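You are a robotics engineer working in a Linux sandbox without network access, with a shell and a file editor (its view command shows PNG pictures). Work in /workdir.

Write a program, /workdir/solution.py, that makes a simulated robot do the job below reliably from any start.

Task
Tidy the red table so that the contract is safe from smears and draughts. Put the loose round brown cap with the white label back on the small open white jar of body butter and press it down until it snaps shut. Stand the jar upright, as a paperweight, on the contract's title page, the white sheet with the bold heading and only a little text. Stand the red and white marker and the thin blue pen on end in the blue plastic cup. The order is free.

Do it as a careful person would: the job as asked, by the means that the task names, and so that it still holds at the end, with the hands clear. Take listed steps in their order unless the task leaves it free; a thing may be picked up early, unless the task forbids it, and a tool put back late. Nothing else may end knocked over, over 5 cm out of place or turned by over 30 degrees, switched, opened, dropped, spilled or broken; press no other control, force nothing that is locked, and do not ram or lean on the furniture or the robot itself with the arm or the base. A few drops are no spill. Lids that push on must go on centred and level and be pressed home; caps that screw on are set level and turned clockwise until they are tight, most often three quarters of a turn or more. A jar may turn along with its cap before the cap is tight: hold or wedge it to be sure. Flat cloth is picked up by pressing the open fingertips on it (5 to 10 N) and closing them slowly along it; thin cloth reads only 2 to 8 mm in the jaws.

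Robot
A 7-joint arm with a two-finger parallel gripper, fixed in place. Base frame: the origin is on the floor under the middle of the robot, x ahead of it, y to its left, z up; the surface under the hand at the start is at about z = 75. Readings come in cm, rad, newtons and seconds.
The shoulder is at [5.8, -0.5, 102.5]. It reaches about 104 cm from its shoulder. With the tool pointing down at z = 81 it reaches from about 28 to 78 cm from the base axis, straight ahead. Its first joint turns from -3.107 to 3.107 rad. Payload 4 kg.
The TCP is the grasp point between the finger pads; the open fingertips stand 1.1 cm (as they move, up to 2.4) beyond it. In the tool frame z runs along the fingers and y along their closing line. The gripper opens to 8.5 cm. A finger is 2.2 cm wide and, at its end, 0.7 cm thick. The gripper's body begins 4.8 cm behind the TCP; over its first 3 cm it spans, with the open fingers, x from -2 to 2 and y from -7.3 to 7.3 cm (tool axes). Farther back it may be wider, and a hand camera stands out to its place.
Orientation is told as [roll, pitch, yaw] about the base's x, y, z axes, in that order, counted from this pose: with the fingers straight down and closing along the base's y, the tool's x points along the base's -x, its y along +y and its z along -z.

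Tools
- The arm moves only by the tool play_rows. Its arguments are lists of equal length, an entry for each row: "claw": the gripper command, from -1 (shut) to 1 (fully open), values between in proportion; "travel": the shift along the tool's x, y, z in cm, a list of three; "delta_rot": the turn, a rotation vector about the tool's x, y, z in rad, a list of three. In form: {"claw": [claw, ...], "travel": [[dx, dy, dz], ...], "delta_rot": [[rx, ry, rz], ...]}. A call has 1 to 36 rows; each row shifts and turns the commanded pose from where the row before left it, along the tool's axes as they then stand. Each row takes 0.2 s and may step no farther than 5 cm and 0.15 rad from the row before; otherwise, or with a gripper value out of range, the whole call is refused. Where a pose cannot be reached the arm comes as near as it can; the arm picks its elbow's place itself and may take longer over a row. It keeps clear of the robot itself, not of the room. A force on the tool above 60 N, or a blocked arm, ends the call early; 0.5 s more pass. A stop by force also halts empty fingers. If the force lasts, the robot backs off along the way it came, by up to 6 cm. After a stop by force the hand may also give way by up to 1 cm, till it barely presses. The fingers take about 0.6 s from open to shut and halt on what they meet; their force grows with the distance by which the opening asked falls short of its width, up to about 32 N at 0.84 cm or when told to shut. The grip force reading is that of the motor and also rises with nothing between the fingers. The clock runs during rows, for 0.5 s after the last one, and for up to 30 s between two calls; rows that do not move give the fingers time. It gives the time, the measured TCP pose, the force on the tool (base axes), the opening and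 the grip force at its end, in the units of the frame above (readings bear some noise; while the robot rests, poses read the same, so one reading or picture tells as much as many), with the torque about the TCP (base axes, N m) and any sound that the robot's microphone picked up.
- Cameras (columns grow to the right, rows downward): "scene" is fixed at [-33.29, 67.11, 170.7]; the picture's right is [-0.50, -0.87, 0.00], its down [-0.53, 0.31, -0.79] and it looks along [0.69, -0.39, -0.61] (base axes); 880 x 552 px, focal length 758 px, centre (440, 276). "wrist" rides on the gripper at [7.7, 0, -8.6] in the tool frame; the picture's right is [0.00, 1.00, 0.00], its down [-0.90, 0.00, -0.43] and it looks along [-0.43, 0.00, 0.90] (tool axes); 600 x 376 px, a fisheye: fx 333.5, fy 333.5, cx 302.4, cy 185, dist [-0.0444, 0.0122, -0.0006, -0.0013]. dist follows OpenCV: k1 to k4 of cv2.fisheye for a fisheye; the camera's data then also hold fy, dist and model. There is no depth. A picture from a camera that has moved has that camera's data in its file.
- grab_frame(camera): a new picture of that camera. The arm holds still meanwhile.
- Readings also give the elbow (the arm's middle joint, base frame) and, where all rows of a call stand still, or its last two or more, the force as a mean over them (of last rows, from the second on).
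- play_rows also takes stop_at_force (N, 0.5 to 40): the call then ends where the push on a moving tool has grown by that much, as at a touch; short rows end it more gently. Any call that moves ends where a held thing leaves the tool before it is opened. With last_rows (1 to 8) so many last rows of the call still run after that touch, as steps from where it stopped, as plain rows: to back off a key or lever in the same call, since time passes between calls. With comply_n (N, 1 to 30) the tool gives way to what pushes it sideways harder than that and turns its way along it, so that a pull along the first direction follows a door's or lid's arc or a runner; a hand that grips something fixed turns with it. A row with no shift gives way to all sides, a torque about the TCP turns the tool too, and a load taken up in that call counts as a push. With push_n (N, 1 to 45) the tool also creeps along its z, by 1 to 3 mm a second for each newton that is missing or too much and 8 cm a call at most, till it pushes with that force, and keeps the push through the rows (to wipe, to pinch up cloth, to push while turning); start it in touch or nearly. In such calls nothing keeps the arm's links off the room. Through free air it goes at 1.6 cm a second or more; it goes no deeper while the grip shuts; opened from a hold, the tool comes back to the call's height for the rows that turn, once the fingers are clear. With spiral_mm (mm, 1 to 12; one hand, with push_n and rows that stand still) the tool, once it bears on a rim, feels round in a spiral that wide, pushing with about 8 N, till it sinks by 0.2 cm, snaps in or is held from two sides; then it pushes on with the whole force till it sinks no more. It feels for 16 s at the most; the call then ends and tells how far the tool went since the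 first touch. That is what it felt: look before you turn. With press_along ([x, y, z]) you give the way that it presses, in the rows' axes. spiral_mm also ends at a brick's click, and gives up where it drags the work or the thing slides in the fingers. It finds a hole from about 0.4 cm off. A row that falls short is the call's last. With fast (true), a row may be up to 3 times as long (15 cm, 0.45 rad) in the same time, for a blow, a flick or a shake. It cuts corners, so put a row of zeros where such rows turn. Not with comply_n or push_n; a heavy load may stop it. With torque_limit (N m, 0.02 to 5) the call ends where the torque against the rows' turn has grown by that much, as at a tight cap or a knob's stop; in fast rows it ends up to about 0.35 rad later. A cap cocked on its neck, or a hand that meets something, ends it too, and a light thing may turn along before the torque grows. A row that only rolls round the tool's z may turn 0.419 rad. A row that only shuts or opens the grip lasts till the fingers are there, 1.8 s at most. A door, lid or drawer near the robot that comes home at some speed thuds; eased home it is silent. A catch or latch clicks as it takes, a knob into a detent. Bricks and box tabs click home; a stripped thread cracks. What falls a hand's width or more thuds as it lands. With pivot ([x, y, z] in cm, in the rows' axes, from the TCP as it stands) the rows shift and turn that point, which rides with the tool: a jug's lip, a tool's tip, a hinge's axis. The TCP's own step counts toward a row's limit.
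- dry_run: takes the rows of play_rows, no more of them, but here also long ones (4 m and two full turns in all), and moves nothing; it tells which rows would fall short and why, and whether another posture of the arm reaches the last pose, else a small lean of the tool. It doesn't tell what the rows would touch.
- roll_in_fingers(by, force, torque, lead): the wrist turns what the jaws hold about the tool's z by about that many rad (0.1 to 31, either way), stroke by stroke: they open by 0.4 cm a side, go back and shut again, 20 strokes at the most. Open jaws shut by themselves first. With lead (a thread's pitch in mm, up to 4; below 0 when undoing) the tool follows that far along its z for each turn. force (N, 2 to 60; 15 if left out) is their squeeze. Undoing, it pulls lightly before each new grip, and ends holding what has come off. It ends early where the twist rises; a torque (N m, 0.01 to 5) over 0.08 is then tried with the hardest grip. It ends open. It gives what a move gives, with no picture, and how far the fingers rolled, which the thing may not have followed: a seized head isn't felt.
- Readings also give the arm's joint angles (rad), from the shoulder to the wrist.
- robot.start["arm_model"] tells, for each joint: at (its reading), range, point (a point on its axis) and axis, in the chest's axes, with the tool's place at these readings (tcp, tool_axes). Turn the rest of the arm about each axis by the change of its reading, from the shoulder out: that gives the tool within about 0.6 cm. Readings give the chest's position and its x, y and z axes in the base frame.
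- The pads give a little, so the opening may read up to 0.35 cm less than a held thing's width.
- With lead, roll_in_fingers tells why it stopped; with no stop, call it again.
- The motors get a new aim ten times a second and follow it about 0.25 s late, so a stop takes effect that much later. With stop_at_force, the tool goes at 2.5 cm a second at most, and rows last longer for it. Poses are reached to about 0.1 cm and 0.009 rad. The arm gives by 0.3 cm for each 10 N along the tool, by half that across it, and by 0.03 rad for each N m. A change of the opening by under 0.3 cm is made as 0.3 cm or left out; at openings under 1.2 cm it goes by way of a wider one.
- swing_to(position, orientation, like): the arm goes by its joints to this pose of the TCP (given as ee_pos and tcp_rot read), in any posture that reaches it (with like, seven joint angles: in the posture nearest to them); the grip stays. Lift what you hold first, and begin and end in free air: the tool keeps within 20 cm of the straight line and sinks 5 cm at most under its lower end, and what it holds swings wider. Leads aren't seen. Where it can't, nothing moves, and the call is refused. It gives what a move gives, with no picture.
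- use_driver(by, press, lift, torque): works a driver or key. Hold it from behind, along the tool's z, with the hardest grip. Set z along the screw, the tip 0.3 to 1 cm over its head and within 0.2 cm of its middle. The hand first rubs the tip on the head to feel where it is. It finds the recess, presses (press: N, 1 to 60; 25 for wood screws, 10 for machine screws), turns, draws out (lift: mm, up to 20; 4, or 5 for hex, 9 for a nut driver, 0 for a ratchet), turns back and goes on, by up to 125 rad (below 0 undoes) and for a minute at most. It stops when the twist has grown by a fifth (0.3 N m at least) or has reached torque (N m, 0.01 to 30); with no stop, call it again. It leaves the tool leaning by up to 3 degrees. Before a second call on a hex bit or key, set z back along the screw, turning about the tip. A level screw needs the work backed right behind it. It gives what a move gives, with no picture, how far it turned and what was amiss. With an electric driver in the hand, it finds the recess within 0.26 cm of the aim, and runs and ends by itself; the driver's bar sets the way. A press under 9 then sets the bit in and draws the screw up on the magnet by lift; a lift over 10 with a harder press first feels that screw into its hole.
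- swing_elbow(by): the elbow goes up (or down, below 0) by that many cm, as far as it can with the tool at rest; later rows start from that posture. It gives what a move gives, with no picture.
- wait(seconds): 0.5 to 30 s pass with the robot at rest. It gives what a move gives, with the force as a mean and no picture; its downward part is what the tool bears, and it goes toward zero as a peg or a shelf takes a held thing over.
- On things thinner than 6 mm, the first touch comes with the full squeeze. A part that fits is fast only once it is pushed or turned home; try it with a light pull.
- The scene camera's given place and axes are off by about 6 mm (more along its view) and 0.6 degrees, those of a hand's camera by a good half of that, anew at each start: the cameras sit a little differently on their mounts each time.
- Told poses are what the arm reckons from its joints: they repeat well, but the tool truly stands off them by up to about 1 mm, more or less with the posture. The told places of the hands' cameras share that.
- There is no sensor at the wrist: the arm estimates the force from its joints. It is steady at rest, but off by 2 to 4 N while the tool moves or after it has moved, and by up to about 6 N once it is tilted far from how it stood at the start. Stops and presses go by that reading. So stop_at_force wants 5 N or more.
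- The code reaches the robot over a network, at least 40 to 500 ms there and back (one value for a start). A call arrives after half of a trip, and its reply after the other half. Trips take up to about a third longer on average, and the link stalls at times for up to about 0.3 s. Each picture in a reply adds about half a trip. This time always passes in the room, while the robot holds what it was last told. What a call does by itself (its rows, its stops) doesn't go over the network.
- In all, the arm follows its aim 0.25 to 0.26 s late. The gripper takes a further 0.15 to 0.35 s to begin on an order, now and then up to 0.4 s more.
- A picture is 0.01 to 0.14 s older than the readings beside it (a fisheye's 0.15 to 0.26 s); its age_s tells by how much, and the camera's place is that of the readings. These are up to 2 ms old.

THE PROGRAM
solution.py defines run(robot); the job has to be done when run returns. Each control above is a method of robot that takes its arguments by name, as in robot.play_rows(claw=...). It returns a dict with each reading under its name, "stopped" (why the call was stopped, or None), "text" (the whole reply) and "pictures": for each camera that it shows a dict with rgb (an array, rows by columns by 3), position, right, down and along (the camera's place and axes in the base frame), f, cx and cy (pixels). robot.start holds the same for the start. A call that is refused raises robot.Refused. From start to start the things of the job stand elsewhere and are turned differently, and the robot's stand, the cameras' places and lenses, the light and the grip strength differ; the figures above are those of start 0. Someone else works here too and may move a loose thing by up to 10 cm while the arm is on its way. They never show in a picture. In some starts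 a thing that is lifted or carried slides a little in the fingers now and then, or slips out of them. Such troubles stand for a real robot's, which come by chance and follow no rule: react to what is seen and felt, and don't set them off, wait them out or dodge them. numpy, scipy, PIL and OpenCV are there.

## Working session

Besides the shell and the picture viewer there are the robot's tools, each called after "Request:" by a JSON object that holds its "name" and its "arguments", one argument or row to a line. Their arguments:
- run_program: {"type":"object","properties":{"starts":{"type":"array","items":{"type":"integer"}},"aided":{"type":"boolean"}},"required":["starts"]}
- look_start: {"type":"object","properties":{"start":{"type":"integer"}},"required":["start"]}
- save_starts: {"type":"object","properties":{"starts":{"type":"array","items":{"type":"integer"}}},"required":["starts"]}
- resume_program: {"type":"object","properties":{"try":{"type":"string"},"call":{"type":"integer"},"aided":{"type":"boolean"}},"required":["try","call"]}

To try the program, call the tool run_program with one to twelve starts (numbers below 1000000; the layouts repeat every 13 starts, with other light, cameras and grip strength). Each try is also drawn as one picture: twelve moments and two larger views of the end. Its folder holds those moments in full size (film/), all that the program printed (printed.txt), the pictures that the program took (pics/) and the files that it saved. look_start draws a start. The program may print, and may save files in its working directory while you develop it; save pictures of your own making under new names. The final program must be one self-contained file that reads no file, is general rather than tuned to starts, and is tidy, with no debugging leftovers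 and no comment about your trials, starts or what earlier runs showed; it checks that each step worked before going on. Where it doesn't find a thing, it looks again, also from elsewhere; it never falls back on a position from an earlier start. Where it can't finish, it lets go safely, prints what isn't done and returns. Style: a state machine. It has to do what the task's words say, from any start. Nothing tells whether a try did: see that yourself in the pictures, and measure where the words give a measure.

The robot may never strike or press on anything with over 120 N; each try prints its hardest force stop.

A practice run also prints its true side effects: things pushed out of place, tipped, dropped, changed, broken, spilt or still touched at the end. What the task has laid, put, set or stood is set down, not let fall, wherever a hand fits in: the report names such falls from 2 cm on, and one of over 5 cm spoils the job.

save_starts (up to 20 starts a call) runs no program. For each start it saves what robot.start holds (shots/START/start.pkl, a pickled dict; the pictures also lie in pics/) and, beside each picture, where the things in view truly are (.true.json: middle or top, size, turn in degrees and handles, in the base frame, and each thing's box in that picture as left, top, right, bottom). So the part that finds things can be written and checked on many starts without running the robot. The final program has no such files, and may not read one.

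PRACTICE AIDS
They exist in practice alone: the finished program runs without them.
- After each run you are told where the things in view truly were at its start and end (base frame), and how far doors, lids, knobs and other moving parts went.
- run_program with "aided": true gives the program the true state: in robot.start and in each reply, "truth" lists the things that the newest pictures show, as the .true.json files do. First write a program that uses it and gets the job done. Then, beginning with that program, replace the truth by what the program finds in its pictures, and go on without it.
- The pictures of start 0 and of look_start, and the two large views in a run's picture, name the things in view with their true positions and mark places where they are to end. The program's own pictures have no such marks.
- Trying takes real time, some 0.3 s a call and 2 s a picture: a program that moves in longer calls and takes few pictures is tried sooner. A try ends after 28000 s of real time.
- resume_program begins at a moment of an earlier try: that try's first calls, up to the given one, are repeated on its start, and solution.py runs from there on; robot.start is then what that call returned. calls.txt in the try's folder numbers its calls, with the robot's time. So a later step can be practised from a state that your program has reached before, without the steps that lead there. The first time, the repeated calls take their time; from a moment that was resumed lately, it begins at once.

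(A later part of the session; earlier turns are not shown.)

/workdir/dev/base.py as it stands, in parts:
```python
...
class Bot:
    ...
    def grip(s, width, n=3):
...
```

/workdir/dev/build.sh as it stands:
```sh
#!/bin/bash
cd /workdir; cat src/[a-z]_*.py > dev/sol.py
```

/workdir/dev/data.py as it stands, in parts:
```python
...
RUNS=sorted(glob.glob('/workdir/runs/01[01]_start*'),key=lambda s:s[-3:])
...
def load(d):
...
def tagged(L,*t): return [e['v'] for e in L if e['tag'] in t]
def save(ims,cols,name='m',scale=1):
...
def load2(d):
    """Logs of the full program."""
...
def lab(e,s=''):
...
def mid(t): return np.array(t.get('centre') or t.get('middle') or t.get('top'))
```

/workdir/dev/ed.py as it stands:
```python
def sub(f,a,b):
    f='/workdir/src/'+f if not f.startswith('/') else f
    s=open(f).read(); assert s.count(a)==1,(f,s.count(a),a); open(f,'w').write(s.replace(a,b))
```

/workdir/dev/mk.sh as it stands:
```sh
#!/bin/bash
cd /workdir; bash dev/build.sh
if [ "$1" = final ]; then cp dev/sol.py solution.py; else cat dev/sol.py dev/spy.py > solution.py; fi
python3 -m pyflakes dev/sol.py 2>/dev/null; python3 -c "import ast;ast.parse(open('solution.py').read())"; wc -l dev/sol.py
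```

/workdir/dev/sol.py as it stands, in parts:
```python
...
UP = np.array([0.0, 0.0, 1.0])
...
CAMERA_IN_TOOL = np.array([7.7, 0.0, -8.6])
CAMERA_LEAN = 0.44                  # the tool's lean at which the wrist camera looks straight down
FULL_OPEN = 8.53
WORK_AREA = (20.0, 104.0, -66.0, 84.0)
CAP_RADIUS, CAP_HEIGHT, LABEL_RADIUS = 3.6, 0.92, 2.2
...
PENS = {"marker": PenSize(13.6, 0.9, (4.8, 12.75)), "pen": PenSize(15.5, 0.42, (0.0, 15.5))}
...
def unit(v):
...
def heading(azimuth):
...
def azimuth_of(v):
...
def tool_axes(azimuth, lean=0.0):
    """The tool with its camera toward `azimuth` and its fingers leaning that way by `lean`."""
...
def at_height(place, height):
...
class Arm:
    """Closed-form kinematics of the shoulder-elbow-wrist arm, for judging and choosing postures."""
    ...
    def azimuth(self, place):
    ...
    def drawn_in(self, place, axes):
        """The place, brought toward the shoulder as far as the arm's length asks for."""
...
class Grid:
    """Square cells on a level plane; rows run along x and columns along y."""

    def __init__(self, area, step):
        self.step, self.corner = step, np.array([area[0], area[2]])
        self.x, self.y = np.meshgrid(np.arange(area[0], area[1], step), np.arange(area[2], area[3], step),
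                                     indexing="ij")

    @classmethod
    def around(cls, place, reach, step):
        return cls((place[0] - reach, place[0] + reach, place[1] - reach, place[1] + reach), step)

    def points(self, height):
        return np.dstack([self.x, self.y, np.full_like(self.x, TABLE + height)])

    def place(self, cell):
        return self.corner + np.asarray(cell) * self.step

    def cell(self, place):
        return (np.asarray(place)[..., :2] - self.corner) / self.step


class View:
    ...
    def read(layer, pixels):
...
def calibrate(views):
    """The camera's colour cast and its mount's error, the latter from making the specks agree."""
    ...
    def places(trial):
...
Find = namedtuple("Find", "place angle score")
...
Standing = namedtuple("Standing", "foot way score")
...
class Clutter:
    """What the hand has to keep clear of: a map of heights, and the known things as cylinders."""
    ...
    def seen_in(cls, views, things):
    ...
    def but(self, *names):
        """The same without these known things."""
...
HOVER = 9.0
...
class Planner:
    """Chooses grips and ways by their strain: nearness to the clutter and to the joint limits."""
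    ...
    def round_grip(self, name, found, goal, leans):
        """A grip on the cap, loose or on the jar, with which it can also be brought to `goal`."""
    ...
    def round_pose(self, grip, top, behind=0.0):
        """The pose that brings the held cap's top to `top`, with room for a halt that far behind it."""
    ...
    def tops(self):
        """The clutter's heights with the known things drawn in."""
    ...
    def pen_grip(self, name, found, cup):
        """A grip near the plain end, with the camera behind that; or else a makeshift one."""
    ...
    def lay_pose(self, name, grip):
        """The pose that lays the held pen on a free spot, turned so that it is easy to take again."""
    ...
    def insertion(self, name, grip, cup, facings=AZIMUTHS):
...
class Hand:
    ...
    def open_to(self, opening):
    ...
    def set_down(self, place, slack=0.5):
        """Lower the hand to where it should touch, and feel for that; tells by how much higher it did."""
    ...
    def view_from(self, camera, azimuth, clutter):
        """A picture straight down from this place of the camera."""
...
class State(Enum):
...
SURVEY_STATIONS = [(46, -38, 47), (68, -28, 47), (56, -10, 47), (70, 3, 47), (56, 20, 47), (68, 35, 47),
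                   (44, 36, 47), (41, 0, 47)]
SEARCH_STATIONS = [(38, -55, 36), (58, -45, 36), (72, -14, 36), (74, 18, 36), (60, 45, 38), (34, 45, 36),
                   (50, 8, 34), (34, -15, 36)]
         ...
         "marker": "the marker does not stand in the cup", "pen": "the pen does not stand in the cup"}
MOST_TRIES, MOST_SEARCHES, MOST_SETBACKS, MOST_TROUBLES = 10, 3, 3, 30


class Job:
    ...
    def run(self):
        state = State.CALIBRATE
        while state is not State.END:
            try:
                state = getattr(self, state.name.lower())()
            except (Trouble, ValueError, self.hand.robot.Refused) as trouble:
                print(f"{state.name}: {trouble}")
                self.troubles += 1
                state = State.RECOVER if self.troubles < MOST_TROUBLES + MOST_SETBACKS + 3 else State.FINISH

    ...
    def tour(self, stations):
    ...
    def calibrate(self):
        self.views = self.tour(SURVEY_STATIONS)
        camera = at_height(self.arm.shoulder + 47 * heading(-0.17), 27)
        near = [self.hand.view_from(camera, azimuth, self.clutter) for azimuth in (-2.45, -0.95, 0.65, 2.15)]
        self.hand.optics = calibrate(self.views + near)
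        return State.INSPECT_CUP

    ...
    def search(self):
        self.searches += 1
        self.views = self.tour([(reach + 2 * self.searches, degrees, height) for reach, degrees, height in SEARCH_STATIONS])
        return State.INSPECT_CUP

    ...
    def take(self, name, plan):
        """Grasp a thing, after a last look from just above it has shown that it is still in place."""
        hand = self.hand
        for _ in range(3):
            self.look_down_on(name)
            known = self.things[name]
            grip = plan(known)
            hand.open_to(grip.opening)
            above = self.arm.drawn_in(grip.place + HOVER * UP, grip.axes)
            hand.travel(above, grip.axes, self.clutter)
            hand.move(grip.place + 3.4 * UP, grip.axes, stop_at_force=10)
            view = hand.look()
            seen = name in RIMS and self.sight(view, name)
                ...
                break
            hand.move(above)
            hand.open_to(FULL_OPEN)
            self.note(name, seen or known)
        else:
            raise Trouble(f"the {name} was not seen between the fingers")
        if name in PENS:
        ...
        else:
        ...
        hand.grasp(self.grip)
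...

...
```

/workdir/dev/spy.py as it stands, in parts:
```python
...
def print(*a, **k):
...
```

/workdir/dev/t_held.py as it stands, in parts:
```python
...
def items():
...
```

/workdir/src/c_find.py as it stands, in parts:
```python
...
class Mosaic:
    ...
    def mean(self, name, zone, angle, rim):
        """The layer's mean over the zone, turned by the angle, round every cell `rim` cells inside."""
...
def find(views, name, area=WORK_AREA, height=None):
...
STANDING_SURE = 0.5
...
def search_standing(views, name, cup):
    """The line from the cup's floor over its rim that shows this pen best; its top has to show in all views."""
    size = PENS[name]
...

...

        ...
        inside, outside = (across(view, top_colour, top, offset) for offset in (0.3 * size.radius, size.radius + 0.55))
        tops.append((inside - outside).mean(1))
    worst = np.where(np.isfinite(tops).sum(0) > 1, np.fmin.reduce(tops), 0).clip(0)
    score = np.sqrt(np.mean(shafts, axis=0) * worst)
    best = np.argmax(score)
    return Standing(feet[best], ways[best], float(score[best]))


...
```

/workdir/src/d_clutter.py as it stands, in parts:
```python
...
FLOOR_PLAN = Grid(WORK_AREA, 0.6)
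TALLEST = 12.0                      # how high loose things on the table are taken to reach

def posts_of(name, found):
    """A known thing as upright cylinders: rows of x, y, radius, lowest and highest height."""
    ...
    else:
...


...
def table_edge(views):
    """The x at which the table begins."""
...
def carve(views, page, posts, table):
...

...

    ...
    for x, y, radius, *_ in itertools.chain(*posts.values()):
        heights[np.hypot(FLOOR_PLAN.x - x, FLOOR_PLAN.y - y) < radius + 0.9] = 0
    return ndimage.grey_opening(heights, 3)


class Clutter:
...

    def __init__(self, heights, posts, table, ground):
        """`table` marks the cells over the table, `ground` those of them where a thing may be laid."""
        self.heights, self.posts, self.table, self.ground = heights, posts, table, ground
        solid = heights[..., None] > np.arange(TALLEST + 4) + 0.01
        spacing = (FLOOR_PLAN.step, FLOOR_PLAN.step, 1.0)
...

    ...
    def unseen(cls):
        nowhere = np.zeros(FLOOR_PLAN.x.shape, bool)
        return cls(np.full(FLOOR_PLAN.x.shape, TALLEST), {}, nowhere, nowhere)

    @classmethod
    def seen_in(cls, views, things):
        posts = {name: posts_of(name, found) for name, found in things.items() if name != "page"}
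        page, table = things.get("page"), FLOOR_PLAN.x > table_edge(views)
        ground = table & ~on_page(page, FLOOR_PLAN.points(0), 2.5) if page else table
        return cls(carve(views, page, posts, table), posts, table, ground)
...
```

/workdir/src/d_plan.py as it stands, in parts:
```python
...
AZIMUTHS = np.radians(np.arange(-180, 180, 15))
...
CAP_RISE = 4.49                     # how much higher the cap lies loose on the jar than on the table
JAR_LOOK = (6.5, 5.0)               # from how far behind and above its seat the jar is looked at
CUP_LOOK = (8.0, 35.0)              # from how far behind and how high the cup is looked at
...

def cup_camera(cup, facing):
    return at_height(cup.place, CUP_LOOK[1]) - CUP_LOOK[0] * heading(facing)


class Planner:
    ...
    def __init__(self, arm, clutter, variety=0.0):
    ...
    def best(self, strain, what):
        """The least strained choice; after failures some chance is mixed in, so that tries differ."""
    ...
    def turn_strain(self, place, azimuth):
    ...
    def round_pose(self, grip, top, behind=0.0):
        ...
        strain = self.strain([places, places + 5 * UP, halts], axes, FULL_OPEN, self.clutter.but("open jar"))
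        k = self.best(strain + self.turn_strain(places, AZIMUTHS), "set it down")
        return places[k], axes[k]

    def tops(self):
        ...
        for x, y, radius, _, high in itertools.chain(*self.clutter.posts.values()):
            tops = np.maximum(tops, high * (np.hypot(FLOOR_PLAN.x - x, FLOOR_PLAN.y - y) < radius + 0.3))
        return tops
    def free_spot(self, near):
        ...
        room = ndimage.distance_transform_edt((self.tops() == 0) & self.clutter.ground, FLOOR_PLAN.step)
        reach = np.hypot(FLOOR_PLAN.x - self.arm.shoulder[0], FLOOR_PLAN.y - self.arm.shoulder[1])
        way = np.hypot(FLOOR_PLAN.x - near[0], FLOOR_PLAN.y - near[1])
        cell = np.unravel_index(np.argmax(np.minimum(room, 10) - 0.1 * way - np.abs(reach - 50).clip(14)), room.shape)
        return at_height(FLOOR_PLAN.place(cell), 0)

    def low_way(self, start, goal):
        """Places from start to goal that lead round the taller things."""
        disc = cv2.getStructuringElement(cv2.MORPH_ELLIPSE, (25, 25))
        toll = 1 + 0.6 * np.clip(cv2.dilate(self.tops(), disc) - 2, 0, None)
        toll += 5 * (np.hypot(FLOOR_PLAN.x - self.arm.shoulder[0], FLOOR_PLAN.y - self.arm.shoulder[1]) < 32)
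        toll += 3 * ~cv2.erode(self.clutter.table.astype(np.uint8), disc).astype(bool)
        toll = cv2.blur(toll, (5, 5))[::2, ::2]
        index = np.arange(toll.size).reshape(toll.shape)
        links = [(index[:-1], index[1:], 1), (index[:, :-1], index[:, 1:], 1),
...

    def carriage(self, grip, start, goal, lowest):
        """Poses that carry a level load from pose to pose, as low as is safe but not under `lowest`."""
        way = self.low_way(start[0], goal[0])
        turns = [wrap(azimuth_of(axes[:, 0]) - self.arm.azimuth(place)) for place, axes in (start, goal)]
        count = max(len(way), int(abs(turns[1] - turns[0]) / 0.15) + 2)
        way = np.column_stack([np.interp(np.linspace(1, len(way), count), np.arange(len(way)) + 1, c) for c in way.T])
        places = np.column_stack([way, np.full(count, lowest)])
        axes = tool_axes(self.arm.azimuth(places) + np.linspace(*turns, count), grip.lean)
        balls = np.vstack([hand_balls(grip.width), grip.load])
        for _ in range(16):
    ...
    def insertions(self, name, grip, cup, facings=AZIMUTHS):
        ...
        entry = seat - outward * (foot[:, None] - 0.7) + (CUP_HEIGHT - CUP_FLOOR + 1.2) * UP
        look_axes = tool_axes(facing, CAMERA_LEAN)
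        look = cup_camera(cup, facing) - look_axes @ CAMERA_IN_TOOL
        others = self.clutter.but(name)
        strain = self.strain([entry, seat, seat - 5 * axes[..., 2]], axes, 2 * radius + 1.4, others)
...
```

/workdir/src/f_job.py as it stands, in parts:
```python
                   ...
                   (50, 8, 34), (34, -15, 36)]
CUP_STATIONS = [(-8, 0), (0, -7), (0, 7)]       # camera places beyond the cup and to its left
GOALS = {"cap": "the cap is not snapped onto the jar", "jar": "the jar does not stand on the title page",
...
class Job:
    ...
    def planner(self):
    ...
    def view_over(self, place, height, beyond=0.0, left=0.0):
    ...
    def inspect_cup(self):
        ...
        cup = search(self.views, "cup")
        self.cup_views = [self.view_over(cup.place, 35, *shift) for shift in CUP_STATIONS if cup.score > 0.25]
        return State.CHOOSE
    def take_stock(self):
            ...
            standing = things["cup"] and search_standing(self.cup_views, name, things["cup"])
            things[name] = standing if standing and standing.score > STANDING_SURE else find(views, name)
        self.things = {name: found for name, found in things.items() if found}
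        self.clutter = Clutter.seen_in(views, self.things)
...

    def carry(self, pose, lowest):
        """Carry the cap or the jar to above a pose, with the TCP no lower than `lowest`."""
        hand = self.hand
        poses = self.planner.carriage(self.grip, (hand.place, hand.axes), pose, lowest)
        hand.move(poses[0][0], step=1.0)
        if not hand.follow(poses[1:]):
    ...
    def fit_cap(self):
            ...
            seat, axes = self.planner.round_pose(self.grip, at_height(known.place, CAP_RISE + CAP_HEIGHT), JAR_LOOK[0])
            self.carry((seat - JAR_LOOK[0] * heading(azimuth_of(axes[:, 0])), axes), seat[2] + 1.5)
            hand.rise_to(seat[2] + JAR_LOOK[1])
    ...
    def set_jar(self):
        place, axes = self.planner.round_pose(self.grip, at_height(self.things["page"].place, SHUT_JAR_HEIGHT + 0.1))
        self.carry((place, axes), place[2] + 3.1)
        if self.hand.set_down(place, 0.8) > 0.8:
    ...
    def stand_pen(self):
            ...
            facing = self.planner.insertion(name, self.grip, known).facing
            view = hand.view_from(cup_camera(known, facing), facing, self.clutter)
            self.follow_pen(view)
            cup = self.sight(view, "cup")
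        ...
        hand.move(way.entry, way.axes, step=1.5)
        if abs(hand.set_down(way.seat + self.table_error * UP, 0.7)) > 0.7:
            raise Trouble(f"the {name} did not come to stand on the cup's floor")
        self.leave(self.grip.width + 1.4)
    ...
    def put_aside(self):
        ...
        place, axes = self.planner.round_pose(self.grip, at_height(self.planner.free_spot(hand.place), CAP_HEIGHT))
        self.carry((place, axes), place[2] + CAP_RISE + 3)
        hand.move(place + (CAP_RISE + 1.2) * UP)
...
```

View /workdir/pics/m.png

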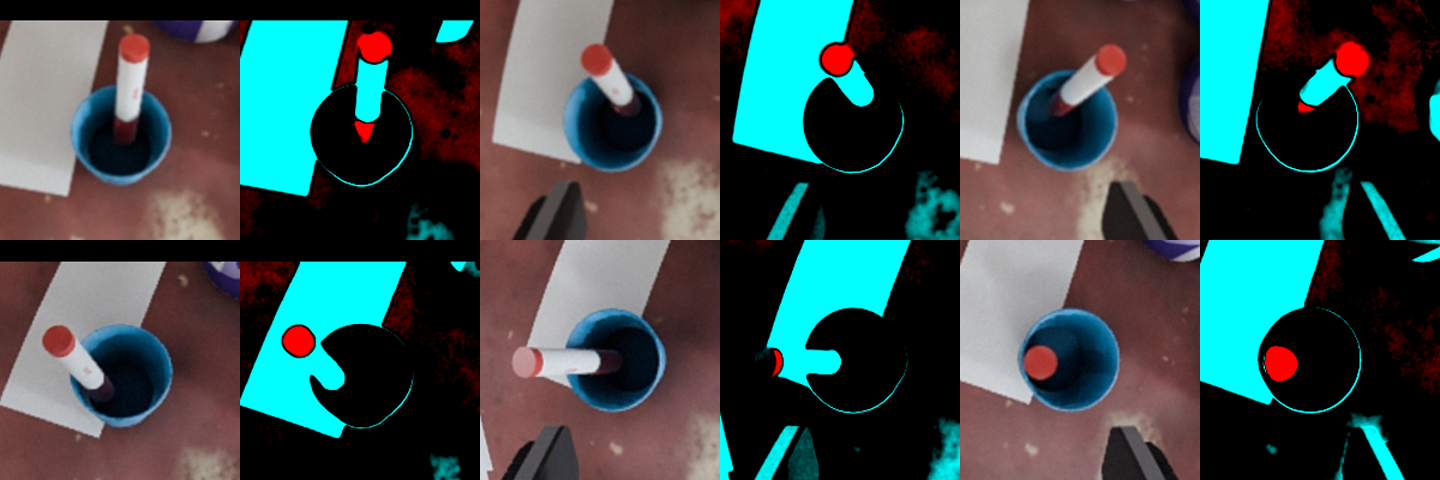

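```bash
cd /workdir/dev; cat > e1.py <<'E'
from ed import sub
sub('c_find.py','''    worst = np.where(np.isfinite(tops).sum(0) > 1, np.fmin.reduce(tops), 0).clip(0)
    score = np.sqrt(np.mean(shafts, axis=0) * worst)
''','''    score = np.sqrt(np.mean(shafts, axis=0) * np.mean(tops, axis=0).clip(0))
''')
sub('c_find.py','''        tops.append((inside - outside).mean(1))
''','''        tops.append(np.nan_to_num(inside - outside, nan=0.3).mean(1))
''')
sub('c_find.py','; its top has to show in all views."""','."""')
sub('f_job.py','''            things[name] = standing if standing and standing.score > STANDING_SURE else find(views, name)
''','''            things[name] = find(views, name)
            if standing and standing.score > (things[name].score if things[name] else STANDING_SURE):
                things[name] = standing
''')
sub('f_job.py','''        if abs(hand.set_down(way.seat + self.table_error * UP, 0.7)) > 0.7:
''','''        if hand.set_down(way.seat + self.table_error * UP, 0.7) > 2.5:
''')
E
python3 e1.py; time python3 t_stand.py
```

```text
FALSE 024_start10 273 pen 0.50
FALSE 024_start11 106 pen 0.48
FALSE 024_start11 160 pen 0.46
FALSE 024_start11 221 pen 0.48
FALSE 024_start11 282 pen 0.58
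FALSE 024_start11 333 pen 0.53
FALSE 024_start11 387 pen 0.53
024_start11 448 pen 0.81 err 0.6 lean 37 6
FALSE 024_start2 44 pen 0.48
FALSE 024_start2 103 pen 0.50
FALSE 024_start2 213 pen 0.50
FALSE 024_start2 272 pen 0.51
FALSE 024_start2 327 pen 0.54
FALSE 024_start2 388 pen 0.52
024_start2 448 pen 0.87 err 0.8 lean 15 -3
024_start5 295 pen 0.84 err 0.5 lean 11 9
024_start6 339 marker 0.70 err 0.2 lean 6 7
FALSE 024_start6 339 pen 0.51
024_start6 405 marker 0.68 err 0.3 lean 5 6
024_start6 405 pen 0.81 err 0.0 lean 7 5
FALSE 024_start7 216 pen 0.46
024_start7 278 pen 0.86 err 0.9 lean 20 13
FALSE 024_start8 227 pen 0.48
024_start8 291 pen 0.72 err 1.2 lean 16 -4
marker true [0.68 0.7  0.85 0.86 0.86 0.89] 17 false [0.14 0.14 0.15 0.16 0.16 0.16] 26
pen true [0.72 0.81 0.81 0.84 0.86 0.87] 6 false [0.51 0.52 0.53 0.53 0.54 0.58] 37
real	0m44.873s
user	0m40.871s
sys	0m4.115s
```

```bash
cd /workdir/dev; cat > e1.py <<'E'
from ed import sub
sub('c_find.py','''np.mean(tops, axis=0).clip(0))
''','''np.prod(np.clip(tops, 0.02, 1), axis=0) ** (1 / len(views)))
''')
E
python3 e1.py; time python3 t_stand.py
```

```text
FALSE 024_start10 273 pen 0.47
FALSE 024_start11 282 pen 0.53
FALSE 024_start11 333 pen 0.50
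FALSE 024_start11 387 pen 0.48
024_start11 448 pen 0.81 err 0.6 lean 37 6
FALSE 024_start2 327 pen 0.46
FALSE 024_start2 388 pen 0.45
024_start2 448 pen 0.87 err 0.8 lean 15 -3
024_start5 295 pen 0.84 err 0.5 lean 11 9
024_start6 339 marker 0.64 err 0.2 lean 6 7
FALSE 024_start6 339 pen 0.47
024_start6 405 marker 0.67 err 0.3 lean 5 6
024_start6 405 pen 0.81 err 0.0 lean 7 5
024_start7 278 pen 0.86 err 0.9 lean 20 13
FALSE 024_start8 227 pen 0.46
024_start8 291 pen 0.68 err 1.2 lean 16 -4
marker true [0.64 0.67 0.85 0.86 0.86 0.89] 17 false [0.11 0.11 0.12 0.12 0.12 0.12] 26
pen true [0.68 0.81 0.81 0.84 0.86 0.87] 6 false [0.46 0.47 0.47 0.48 0.5  0.53] 37
real	0m42.473s
user	0m39.032s
sys	0m3.641s
```

```bash
cd /workdir/dev; cat > e1.py <<'E'
from ed import sub
sub('c_find.py','''    score = np.sqrt(np.mean(shafts, axis=0) * np.prod(np.clip(tops, 0.02, 1), axis=0) ** (1 / len(views)))
''','''    worst, next_worst = np.sort(tops, axis=0)[:2].clip(0)
    leniency = 0.75 if name == "marker" else 0.0            # its flat end may glare in one view
    score = np.sqrt(np.mean(shafts, axis=0) * np.nan_to_num(worst + leniency * (next_worst - worst)))
''')
sub('c_find.py','tops.append(np.nan_to_num(inside - outside, nan=0.3).mean(1))','tops.append((inside - outside).mean(1))')
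sub('f_job.py','[(-8, 0), (0, -7), (0, 7)] ','[(-6, 0), (0, -8), (0, 8)] ')
sub('f_job.py','self.view_over(cup.place, 35, *shift)','self.view_over(cup.place, 37, *shift)')
E
python3 e1.py; time python3 t_stand.py; cd ..; bash dev/mk.sh
```

```text
024_start11 448 pen 0.78 err 0.4 lean 35 6
024_start2 448 pen 0.85 err 0.8 lean 15 -3
024_start5 295 pen 0.83 err 0.5 lean 11 9
024_start6 339 marker 0.73 err 0.2 lean 6 7
024_start6 405 marker 0.71 err 0.3 lean 9 6
024_start6 405 pen 0.78 err 0.0 lean 7 5
024_start7 278 pen 0.82 err 0.9 lean 20 13
024_start8 291 pen 0.82 err 1.0 lean 15 -4
marker true [0.71 0.73 0.85 0.86 0.86 0.88] 17 false [0.1  0.1  0.1  0.11 0.11 0.11] 26
pen true [0.78 0.78 0.82 0.82 0.83 0.85] 6 false [0.27 0.28 0.31 0.32 0.34 0.35] 37
1464 dev/sol.py
real	0m41.552s
user	0m38.239s
sys	0m3.735s
```

```bash
cd /workdir/dev; cat > t1.py <<'E'
from data import *
L=load2('024_start11'); ims=[]
for e in L:
    if 286<e['n']<312: print(e['n'],e['tag'],mid(e['truth']['pen']),e['truth']['pen']['yaw'],'pen' in e['fresh'],e['ee'])
    if e['tag']=='take_pen' and 286<e['n']<312: ims.append(lab(e))
save(ims,2)
E
python3 t1.py; sed -n 289,302p ../runs/024_start11/calls.txt | tr '\n' ';'
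```

```text
288 inspect_cup [ 51.3 -32.7  75.4] -83.0 True [80.59, 29.97, 98.94]
292 take_pen [ 51.3 -32.7  75.4] -83.0 True [48.83, -30.88, 91.97]
297 take_pen [ 55.4 -29.1  75.4] -82.0 True [50.93, -27.66, 80.92]
309 survey [ 55.4 -29.1  75.4] -82.0 True [39.67, -26.29, 110.88]
289 572.1 s swing_to;290 575.2 s swing_to;291 576.5 s wait;292 576.9 s grab_frame;293 579.4 s play_rows;294 585.6 s swing_to;295 588.7 s play_rows;296 590.1 s wait;297 590.4 s grab_frame;298 592.5 s play_rows;299 596.0 s play_rows;300 597.0 s play_rows;301 598.9 s play_rows;302 600.4 s play_rows;
```

View /workdir/pics/m.png

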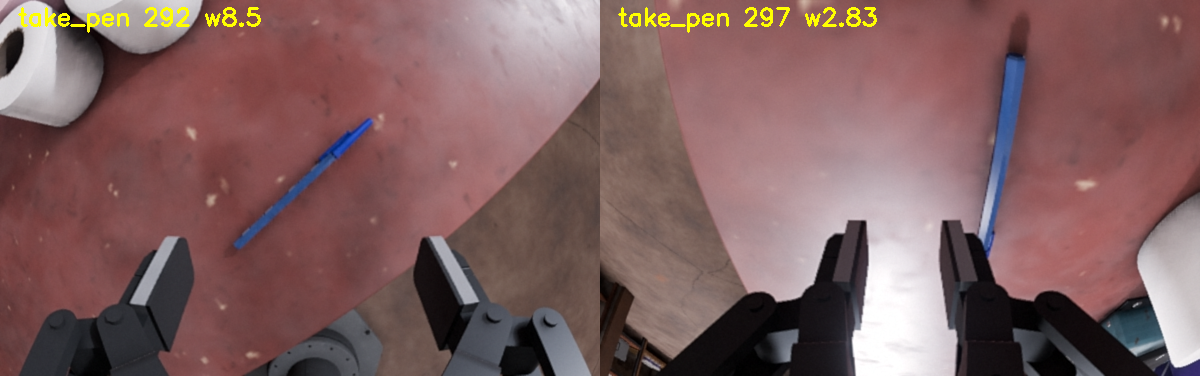

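```bash
cd /workdir/dev; cat > e1.py <<'E'
from ed import sub
sub('d_plan.py','''        """Places from start to goal that lead round the taller things."""
        disc = cv2.getStructuringElement(cv2.MORPH_ELLIPSE, (25, 25))
        toll = 1 + 0.6 * np.clip(cv2.dilate(self.tops(), disc) - 2, 0, None)
        toll += 5 * (np.hypot(FLOOR_PLAN.x - self.arm.shoulder[0], FLOOR_PLAN.y - self.arm.shoulder[1]) < 32)
        toll += 3 * ~cv2.erode(self.clutter.table.astype(np.uint8), disc).astype(bool)
        toll = cv2.blur(toll, (5, 5))[::2, ::2]
''','''        """Places from start to goal that keep away from the taller things and from the table's edge."""
        room = ndimage.distance_transform_edt((self.tops() < 4) & self.clutter.table, FLOOR_PLAN.step)
        reach = distance_from(self.arm.shoulder)
        toll = (1 + 12 * (1 - room / 18).clip(0) ** 2 + (np.abs(reach - 50) - 16).clip(0))[::2, ::2]
''')
sub('d_plan.py','''        reach = np.hypot(FLOOR_PLAN.x - self.arm.shoulder[0], FLOOR_PLAN.y - self.arm.shoulder[1])
        way = np.hypot(FLOOR_PLAN.x - near[0], FLOOR_PLAN.y - near[1])
        cell = np.unravel_index(np.argmax(np.minimum(room, 10) - 0.1 * way - np.abs(reach - 50).clip(14)), room.shape)
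        return at_height(FLOOR_PLAN.place(cell), 0)
''','''        merit = room.clip(0, 10) - 0.1 * distance_from(near) - np.abs(distance_from(self.arm.shoulder) - 50).clip(14)
        return at_height(FLOOR_PLAN.place(np.unravel_index(np.argmax(merit), merit.shape)), 0)
''')
sub('d_plan.py','''high * (np.hypot(FLOOR_PLAN.x - x, FLOOR_PLAN.y - y) < radius + 0.3))''','''high * (distance_from((x, y)) < radius + 0.3))''')
sub('d_clutter.py','''heights[np.hypot(FLOOR_PLAN.x - x, FLOOR_PLAN.y - y) < radius + 0.9] = 0''','''heights[distance_from((x, y)) < radius + 0.9] = 0''')
sub('d_clutter.py','''def posts_of(''','''def distance_from(place):
    return np.hypot(FLOOR_PLAN.x - place[0], FLOOR_PLAN.y - place[1])


def posts_of(''')
sub('d_plan.py','''    def carriage(self, grip, start, goal, lowest):
        """Poses that carry a level load from pose to pose, as low as is safe but not under `lowest`."""
''','''    def carriage(self, grip, start, goal):
        """Poses that carry a load from pose to pose, rising only as far as the clutter asks for."""
''')
sub('d_plan.py','''        places = np.column_stack([way, np.full(count, lowest)])
        axes = tool_axes(self.arm.azimuth(places) + np.linspace(*turns, count), grip.lean)
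''','''        places = np.column_stack([way, np.linspace(start[0][2], goal[0][2], count)])
        leans = np.linspace(*np.arcsin([start[1][2, 0], goal[1][2, 0]]), count)
        axes = tool_axes(self.arm.azimuth(places) + np.linspace(*turns, count), leans)
        places[1:-1] = [self.arm.drawn_in(*pose) for pose in zip(places[1:-1], axes[1:-1])]
''')
sub('d_plan.py','count = max(len(way), int(abs(turns[1] - turns[0]) / 0.15) + 2)','count = max(len(way), int(abs(turns[1] - turns[0]) / 0.15) + 3)')
sub('f_job.py','''    def carry(self, pose, lowest):
        """Carry the cap or the jar to above a pose, with the TCP no lower than `lowest`."""
        hand = self.hand
        poses = self.planner.carriage(self.grip, (hand.place, hand.axes), pose, lowest)
''','''    def carry(self, place, axes, level=None):
        """Carry the load to a pose, beginning at the same level unless another is given."""
        hand = self.hand
        start = np.array([*hand.place[:2], level or place[2]])
        poses = self.planner.carriage(self.grip, (start, hand.axes), (place, axes))
''')
sub('f_job.py','''self.carry((seat - JAR_LOOK[0] * heading(azimuth_of(axes[:, 0])), axes), seat[2] + 1.5)''','''self.carry(seat - JAR_LOOK[0] * heading(azimuth_of(axes[:, 0])) + 1.5 * UP, axes)''')
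sub('f_job.py','self.carry((place, axes), place[2] + 3.1)','self.carry(place + 3.1 * UP, axes)')
sub('f_job.py','self.carry((place, axes), place[2] + CAP_RISE + 3)','self.carry(place + (CAP_RISE + 3) * UP, axes)')
sub('f_job.py','''            view = hand.view_from(cup_camera(known, facing), facing, self.clutter)
''','''            self.carry(*cup_look(known, facing), hand.place[2])
            view = hand.look()
''')
sub('d_plan.py','''def cup_camera(cup, facing):
    return at_height(cup.place, CUP_LOOK[1]) - CUP_LOOK[0] * heading(facing)
''','''def cup_look(cup, facing):
    """The pose from which the cup shows beyond the held pen."""
    axes = tool_axes(facing, CAMERA_LEAN)
    return at_height(cup.place, CUP_LOOK[1]) - CUP_LOOK[0] * heading(facing) - axes @ CAMERA_IN_TOOL, axes
''')
sub('d_plan.py','''        look_axes = tool_axes(facing, CAMERA_LEAN)
        look = cup_camera(cup, facing) - look_axes @ CAMERA_IN_TOOL
''','''        look, look_axes = cup_look(cup, facing)
''')
E
python3 e1.py; cat t_plan.py | head -60
```

```text
from data import *
st=pickle.load(open('/workdir/shots/0/start.pkl','rb')); A=Arm(st)
for d in RUNS:
    L,T=load(d); V=tagged(L,'survey'); F={k:Find(*v) for k,v in pickle.load(open(d+'/scene.pkl','rb'))[0].items()}
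    C=Clutter.seen_in(V,F); out=f'{d[-3:]}'; t=time.time()
    az=lambda R,p: np.degrees(wrap(azimuth_of(R[:,0])-A.azimuth(p)))
    def rep(P,p,R,o,*names): return f'az{az(R,p):.0f} gap{P.clutter.but(*names).gaps(p,R,hand_balls(o)).min():.1f} room{A.room(p,R):.2f}'
    try:
        P=Planner(A,C); seat=at_height(F['open jar'].place,5.41); g=P.round_grip('cap',F['cap'],seat,[0,.1,.2]); out+=f'\n  cap lean{g.lean} z{g.place[2]:.2f} '+rep(P,g.place,g.axes,8.5,'cap')
        P.clutter=C=C.but('cap'); p,R=P.round_pose(g,seat,6.5); w=P.carriage(g,(g.place,g.axes),(p-6.5*heading(azimuth_of(R[:,0])),R),g.place[2]+6); out+=' -> '+rep(P,p,R,8.5,'open jar')+f' top{max(x[0][2] for x in w)-g.place[2]:.0f}'
        P.clutter=C=C.but('open jar'); top=at_height(F['page'].place,5.3); g=P.round_grip('shut jar',F['open jar'],top,[.35,.5,.2,.65]); out+=f' | jar lean{g.lean} '+rep(P,g.place,g.axes,8.5)
        p,R=P.round_pose(g,top); w=P.carriage(g,(g.place,g.axes),(p,R),g.place[2]+3.2); out+=' -> '+rep(P,p,R,8.5)+f' top{max(x[0][2] for x in w)-g.place[2]:.0f}'
        for n in PENS:
            g=P.pen_grip(n,F[n],F['cup']); u=g.axes@g.anchor
            out+=f'\n  {n} lean{g.lean} g{-g.anchor[0]/np.cos(g.lean):.1f} tilt{g.axes[2,1]:.2f} '+rep(P,g.place,g.axes,g.opening,n)
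            if g.makeshift:
                P.clutter=C=C.but(n); p,R=P.lay_pose(n,g); m=p+R@g.load[:,:3].mean(0); f=Find(at_height(m,0),azimuth_of(p+R@g.anchor-m),1); out+=f' MAKESHIFT {F[n].place[:2]} to {m[:2]} '+rep(P,p,R,g.opening)
                g=P.pen_grip(n,f,F['cup']); out+=f' again {g.makeshift} '+rep(P,g.place,g.axes,g.opening,n)
            P.clutter=C=C.but(n); I=P.insertion(n,g,F['cup']); way=I.axes@unit(g.load[-1,:3]-g.load[0,:3])
            out+=' -> '+rep(P,I.seat,I.axes,g.width+1.4)+f' psi{np.degrees(wrap(azimuth_of(way)-I.facing)):.0f} pengap{C.but("cup").gaps(I.seat,I.axes,g.load).min():.1f}'
            C.posts[n]=posts_of(n,Standing(I.seat+I.axes@g.anchor,way,1))
    except Trouble as e: out+=' TROUBLE '+str(e)
    print(out, round(time.time()-t,1))
```

```bash
cd /workdir/dev; cat > t_plan.py <<'E'
from data import *
st=pickle.load(open('/workdir/shots/0/start.pkl','rb')); A=Arm(st); ims=[]
for d in RUNS:
    L,T=load(d); V=tagged(L,'survey'); F={k:Find(*v) for k,v in pickle.load(open(d+'/scene.pkl','rb'))[0].items()}
    C=Clutter.seen_in(V,F); out=f'{d[-3:]}'; t=time.time()
    P=Planner(A,C); im=cv2.resize(np.dstack([P.tops()*20+40*C.table]*3).clip(0,255).astype(np.uint8),None,fx=1.6,fy=1.6,interpolation=0)
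    def route(g,p,R,level,col):
        global out
        w=P.carriage(g,(np.array([*g.place[:2],level or p[2]]),g.axes),(p,R)); q=np.array([x[0] for x in w])
        cv2.polylines(im,[(FLOOR_PLAN.cell(q)[:,::-1]*1.6).astype(np.int32)],False,col,1)
        out+=f' | top{q[:,2].max()-75:.0f} room{A.room(q,np.array([x[1] for x in w])).min():.2f}'
    try:
        seat=at_height(F['open jar'].place,5.41); g=P.round_grip('cap',F['cap'],seat,[0,.1,.2])
        P.clutter=C=C.but('cap'); p,R=P.round_pose(g,seat,6.5); route(g,p-6.5*heading(azimuth_of(R[:,0]))+1.5*UP,R,None,(255,200,0))
        P.clutter=C=C.but('open jar'); top=at_height(F['page'].place,5.3); g=P.round_grip('shut jar',F['open jar'],top,[.35,.5,.2,.65])
        p,R=P.round_pose(g,top); route(g,p+3.1*UP,R,None,(0,255,0))
        for n in PENS:
            g=P.pen_grip(n,F[n],F['cup'])
            if g.makeshift:
                P.clutter=C=C.but(n); p,R=P.lay_pose(n,g); m=p+R@g.load[:,:3].mean(0); f=Find(at_height(m,0),azimuth_of(p+R@g.anchor-m),1); out+=' MAKESHIFT'
                g=P.pen_grip(n,f,F['cup'])
            P.clutter=C=C.but(n); I=P.insertion(n,g,F['cup']); way=I.axes@unit(g.load[-1,:3]-g.load[0,:3])
            route(g,*cup_look(F['cup'],I.facing),g.place[2]+HOVER,(255,0,0) if n=='marker' else (80,140,255))
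            C.posts[n]=posts_of(n,Standing(I.seat+I.axes@g.anchor,way,1))
    except Trouble as e: out+=' TROUBLE '+str(e)
    print(out, round(time.time()-t,1)); ims.append(im[::-1,::-1])
save(ims,4)
E
python3 t_plan.py
```

```text
104 | top8 room0.50 | top8 room0.48 | top24 room0.50 | top24 room0.50 0.7
105 | top8 room0.50 | top8 room0.42 MAKESHIFT | top24 room0.50 | top24 room0.50 0.6
106 | top8 room0.50 | top8 room0.50 MAKESHIFT | top24 room0.50 | top24 room0.50 0.7
107 | top8 room0.29 | top8 room0.44 | top24 room0.46 | top24 room0.50 0.6
108 | top8 room0.50 | top9 room0.38 | top24 room0.50 | top24 room0.28 0.7
109 | top8 room0.43 | top10 room0.22 | top24 room0.39 | top24 room0.50 0.7
110 | top8 room0.43 | top8 room0.29 | top24 room0.50 | top24 room0.46 0.7
111 | top8 room0.38 | top8 room0.47 | top24 room0.50 | top24 room0.48 0.6
112 | top8 room0.50 | top8 room0.50 | top24 room0.50 | top24 room0.46 0.7
113 | top8 room0.47 | top8 room0.48 | top24 room0.41 MAKESHIFT | top24 room0.49 0.8
114 | top8 room0.30 | top10 room0.44 MAKESHIFT | top24 room0.47 | top24 room0.47 0.7
115 | top8 room0.50 | top9 room0.45 MAKESHIFT | top24 room0.50 | top24 room0.50 0.6
116 | top8 room0.17 | top14 room0.34 MAKESHIFT | top24 room0.42 | top24 room0.28 0.8
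```

View /workdir/pics/m.png

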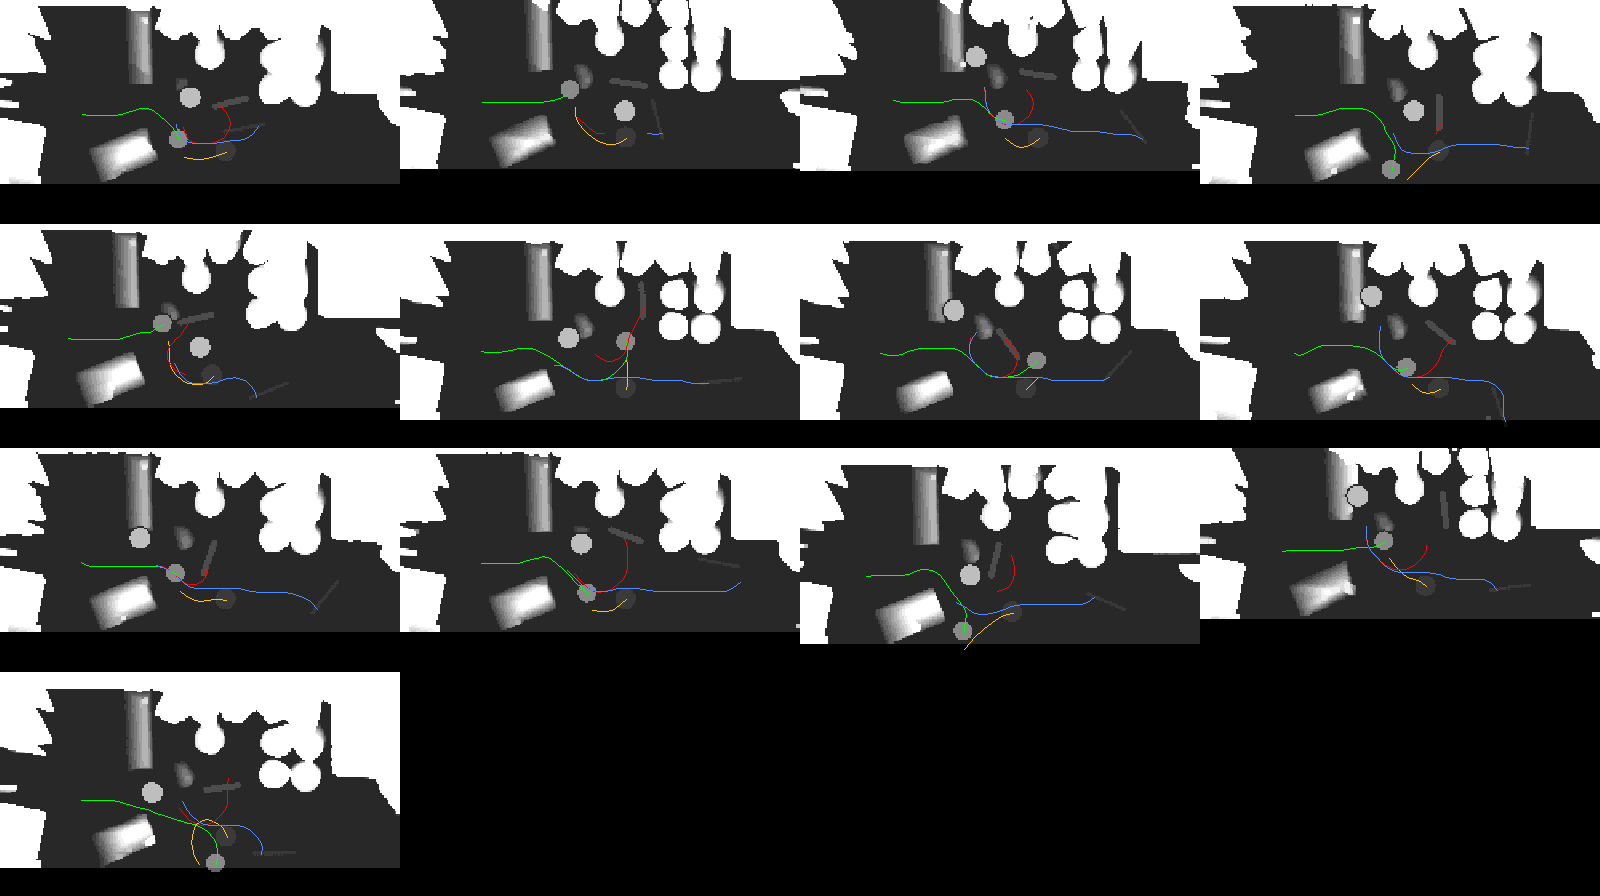

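```bash
cd /workdir/dev; cat > e1.py <<'E'
from ed import sub
sub('d_plan.py','(self.tops() < 4) & self.clutter.table, FLOOR_PLAN.step)','(self.tops() < 6) & (FLOOR_PLAN.x > self.clutter.edge), FLOOR_PLAN.step)')
sub('d_plan.py','''        k = self.best(strain + self.turn_strain(places, AZIMUTHS), "set it down")
''','''        overhang = (self.clutter.edge + CAP_RADIUS - halts[:, 0]).clip(0)
        k = self.best(strain + self.turn_strain(places, AZIMUTHS) + 0.3 * overhang, "set it down")
''')
sub('d_clutter.py','''    def __init__(self, heights, posts, table, ground):
        """`table` marks the cells over the table, `ground` those of them where a thing may be laid."""
        self.heights, self.posts, self.table, self.ground = heights, posts, table, ground
''','''    def __init__(self, heights, posts, edge, ground):
        """`edge` is the x at which the table begins, and `ground` marks the cells where a thing may be laid."""
        self.heights, self.posts, self.edge, self.ground = heights, posts, edge, ground
''')
sub('d_clutter.py','''        nowhere = np.zeros(FLOOR_PLAN.x.shape, bool)
        return cls(np.full(FLOOR_PLAN.x.shape, TALLEST), {}, nowhere, nowhere)
''','''        return cls(np.full(FLOOR_PLAN.x.shape, TALLEST), {}, WORK_AREA[0], np.zeros(FLOOR_PLAN.x.shape, bool))
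''')
sub('d_clutter.py','''        page, table = things.get("page"), FLOOR_PLAN.x > table_edge(views)
''','''        page, edge = things.get("page"), table_edge(views)
        table = FLOOR_PLAN.x > edge
''')
sub('d_clutter.py','posts, table, ground)\n\n    def but','posts, edge, ground)\n\n    def but')
sub('/workdir/dev/t_plan.py','40*C.table','40*(FLOOR_PLAN.x>C.edge)')
E
python3 e1.py; python3 t_plan.py | cut -c1-100; cd ..; bash dev/mk.sh
```

```text
104 | top8 room0.50 | top8 room0.48 | top24 room0.50 | top24 room0.50 0.7
105 | top8 room0.50 | top8 room0.42 MAKESHIFT | top24 room0.50 | top24 room0.50 0.7
106 | top8 room0.50 | top8 room0.50 MAKESHIFT | top24 room0.50 | top24 room0.50 0.6
107 | top8 room0.33 | top8 room0.44 | top24 room0.46 | top24 room0.50 0.7
108 | top8 room0.50 | top9 room0.38 | top24 room0.50 | top24 room0.28 0.6
109 | top8 room0.43 | top10 room0.23 | top24 room0.39 | top24 room0.50 0.7
110 | top8 room0.43 | top8 room0.49 | top24 room0.50 | top24 room0.46 0.6
111 | top8 room0.45 | top8 room0.50 | top24 room0.50 | top24 room0.49 0.6
112 | top8 room0.50 | top8 room0.50 | top24 room0.50 | top24 room0.46 0.6
113 | top8 room0.50 | top8 room0.48 | top24 room0.41 MAKESHIFT | top24 room0.49 0.7
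114 | top8 room0.30 | top10 room0.44 MAKESHIFT | top24 room0.47 | top24 room0.47 0.7
115 | top8 room0.50 | top9 room0.45 MAKESHIFT | top24 room0.50 | top24 room0.50 0.7
116 | top8 room0.18 | top16 room0.34 MAKESHIFT | top24 room0.41 | top24 room0.28 0.7
1470 dev/sol.py
```

View /workdir/pics/m.png

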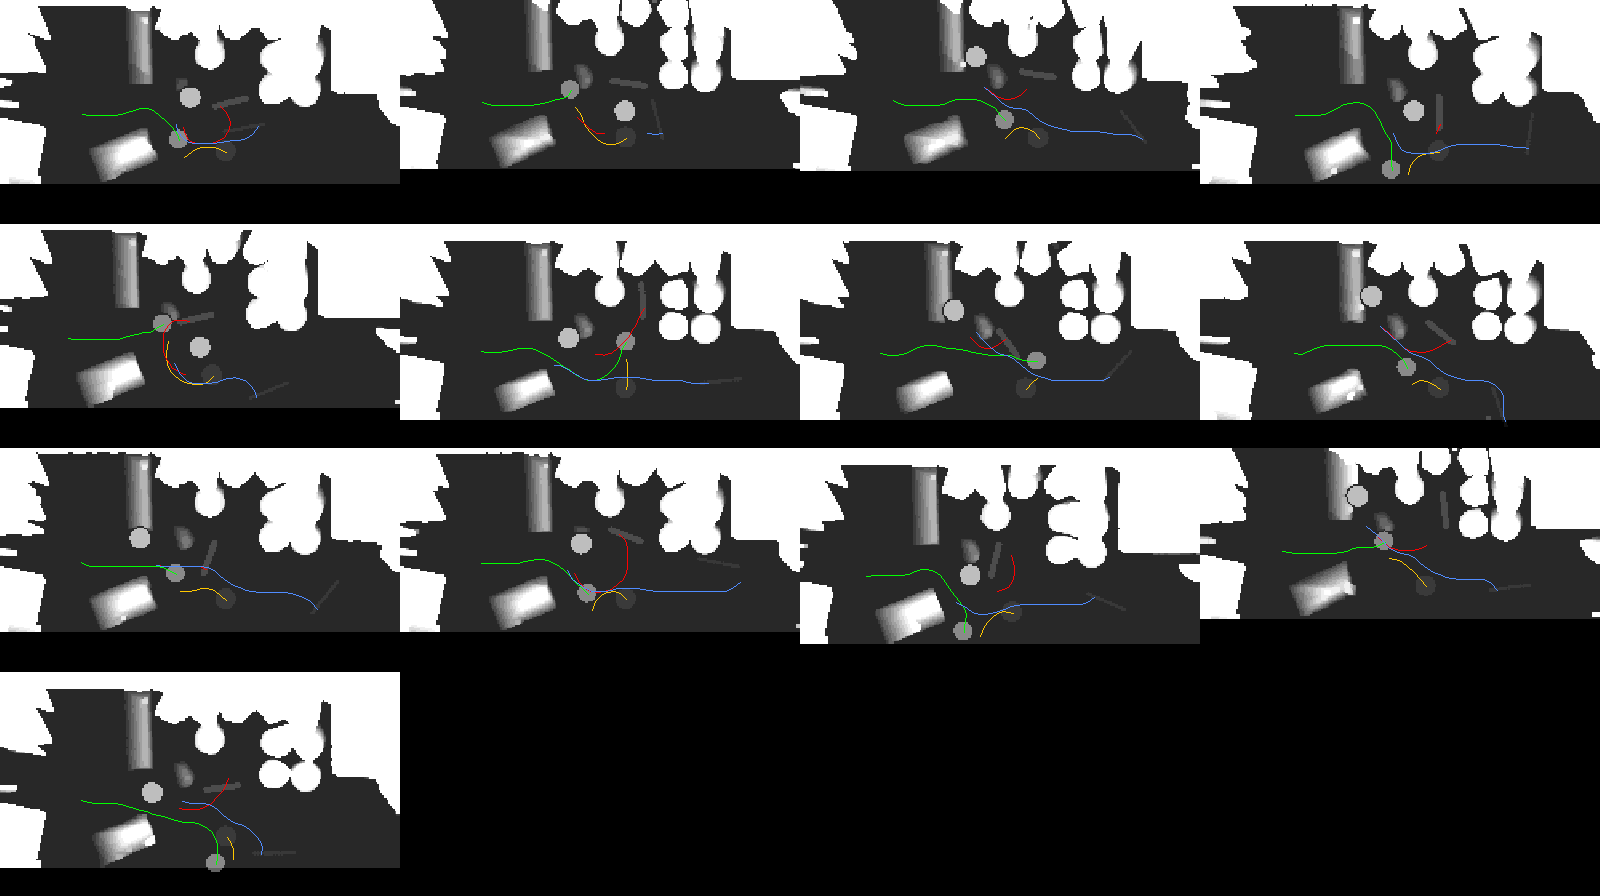

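```bash
cd /workdir/dev; cat > e1.py <<'E'
from ed import sub
sub('b_view.py','''    @classmethod
    def around(cls, place, reach, step):
        return cls((place[0] - reach, place[0] + reach, place[1] - reach, place[1] + reach), step)

''','')
sub('f_job.py','''MOST_TRIES, MOST_SEARCHES, MOST_SETBACKS, MOST_TROUBLES = 10, 3, 3, 30
''','''MOST_TRIES, MOST_SEARCHES = 10, 3
MOST_SETBACKS = 3                   # troubles with one load in the hand, before it is let go
MOST_TROUBLES = 30                  # troubles in all, before nothing new is begun
''')
sub('f_job.py','''self.troubles < MOST_TROUBLES + MOST_SETBACKS + 3 else''','''self.troubles < MOST_TROUBLES + 2 * MOST_SETBACKS else''')
sub('f_job.py','''        self.views = self.tour(SURVEY_STATIONS)
        camera = at_height''','''        views = self.tour(SURVEY_STATIONS)
        camera = at_height''')
sub('f_job.py','''        self.hand.optics = calibrate(self.views + near)
''','''        self.hand.optics, self.views = calibrate(views + near), views
''')
sub('f_job.py','''        hand.open_to(FULL_OPEN)
        return State.SURVEY

    def let_go''','''        hand.open_to(FULL_OPEN)
        return State.SURVEY if self.views else State.CALIBRATE

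    def let_go''')
sub('f_job.py','''        self.views = self.tour([(reach + 2 * self.searches, degrees, height) for reach, degrees, height in SEARCH_STATIONS])
''','''        self.views = self.tour(np.add(SEARCH_STATIONS, [2 * self.searches, 0, 0]))
''')
E
python3 e1.py; cd ..; bash dev/mk.sh; python3 - <<'E'
import ast,re,collections
s=open('/workdir/dev/sol.py').read(); t=ast.parse(s)
words=collections.Counter(re.findall(r'[A-Za-z_]\w*',s))
names=set()
for n in ast.walk(t):
    if isinstance(n,(ast.FunctionDef,ast.ClassDef)): names.add(n.name)
    if isinstance(n,ast.Name) and isinstance(n.ctx,ast.Store): names.add(n.id)
    if isinstance(n,ast.Attribute) and isinstance(n.ctx,ast.Store): names.add(n.attr)
    if isinstance(n,ast.alias): names.add(n.asname or n.name)
    if isinstance(n,ast.arg): names.add(n.arg)
print([n for n in names if words[n]<2])
print([(i+1,len(l)) for i,l in enumerate(s.splitlines()) if len(l)>120])
E
```

```text
1468 dev/sol.py
['tap_cap', 'recover', 'survey', 'let_go', 'choose', 'stand_pen', 'take_pen', 'put_aside', 'inspect_cup', 'set_jar', 'fit_cap', 'take_cap', 'take_jar', 'finish', 'press_cap', 'lay_pen']
[]
```

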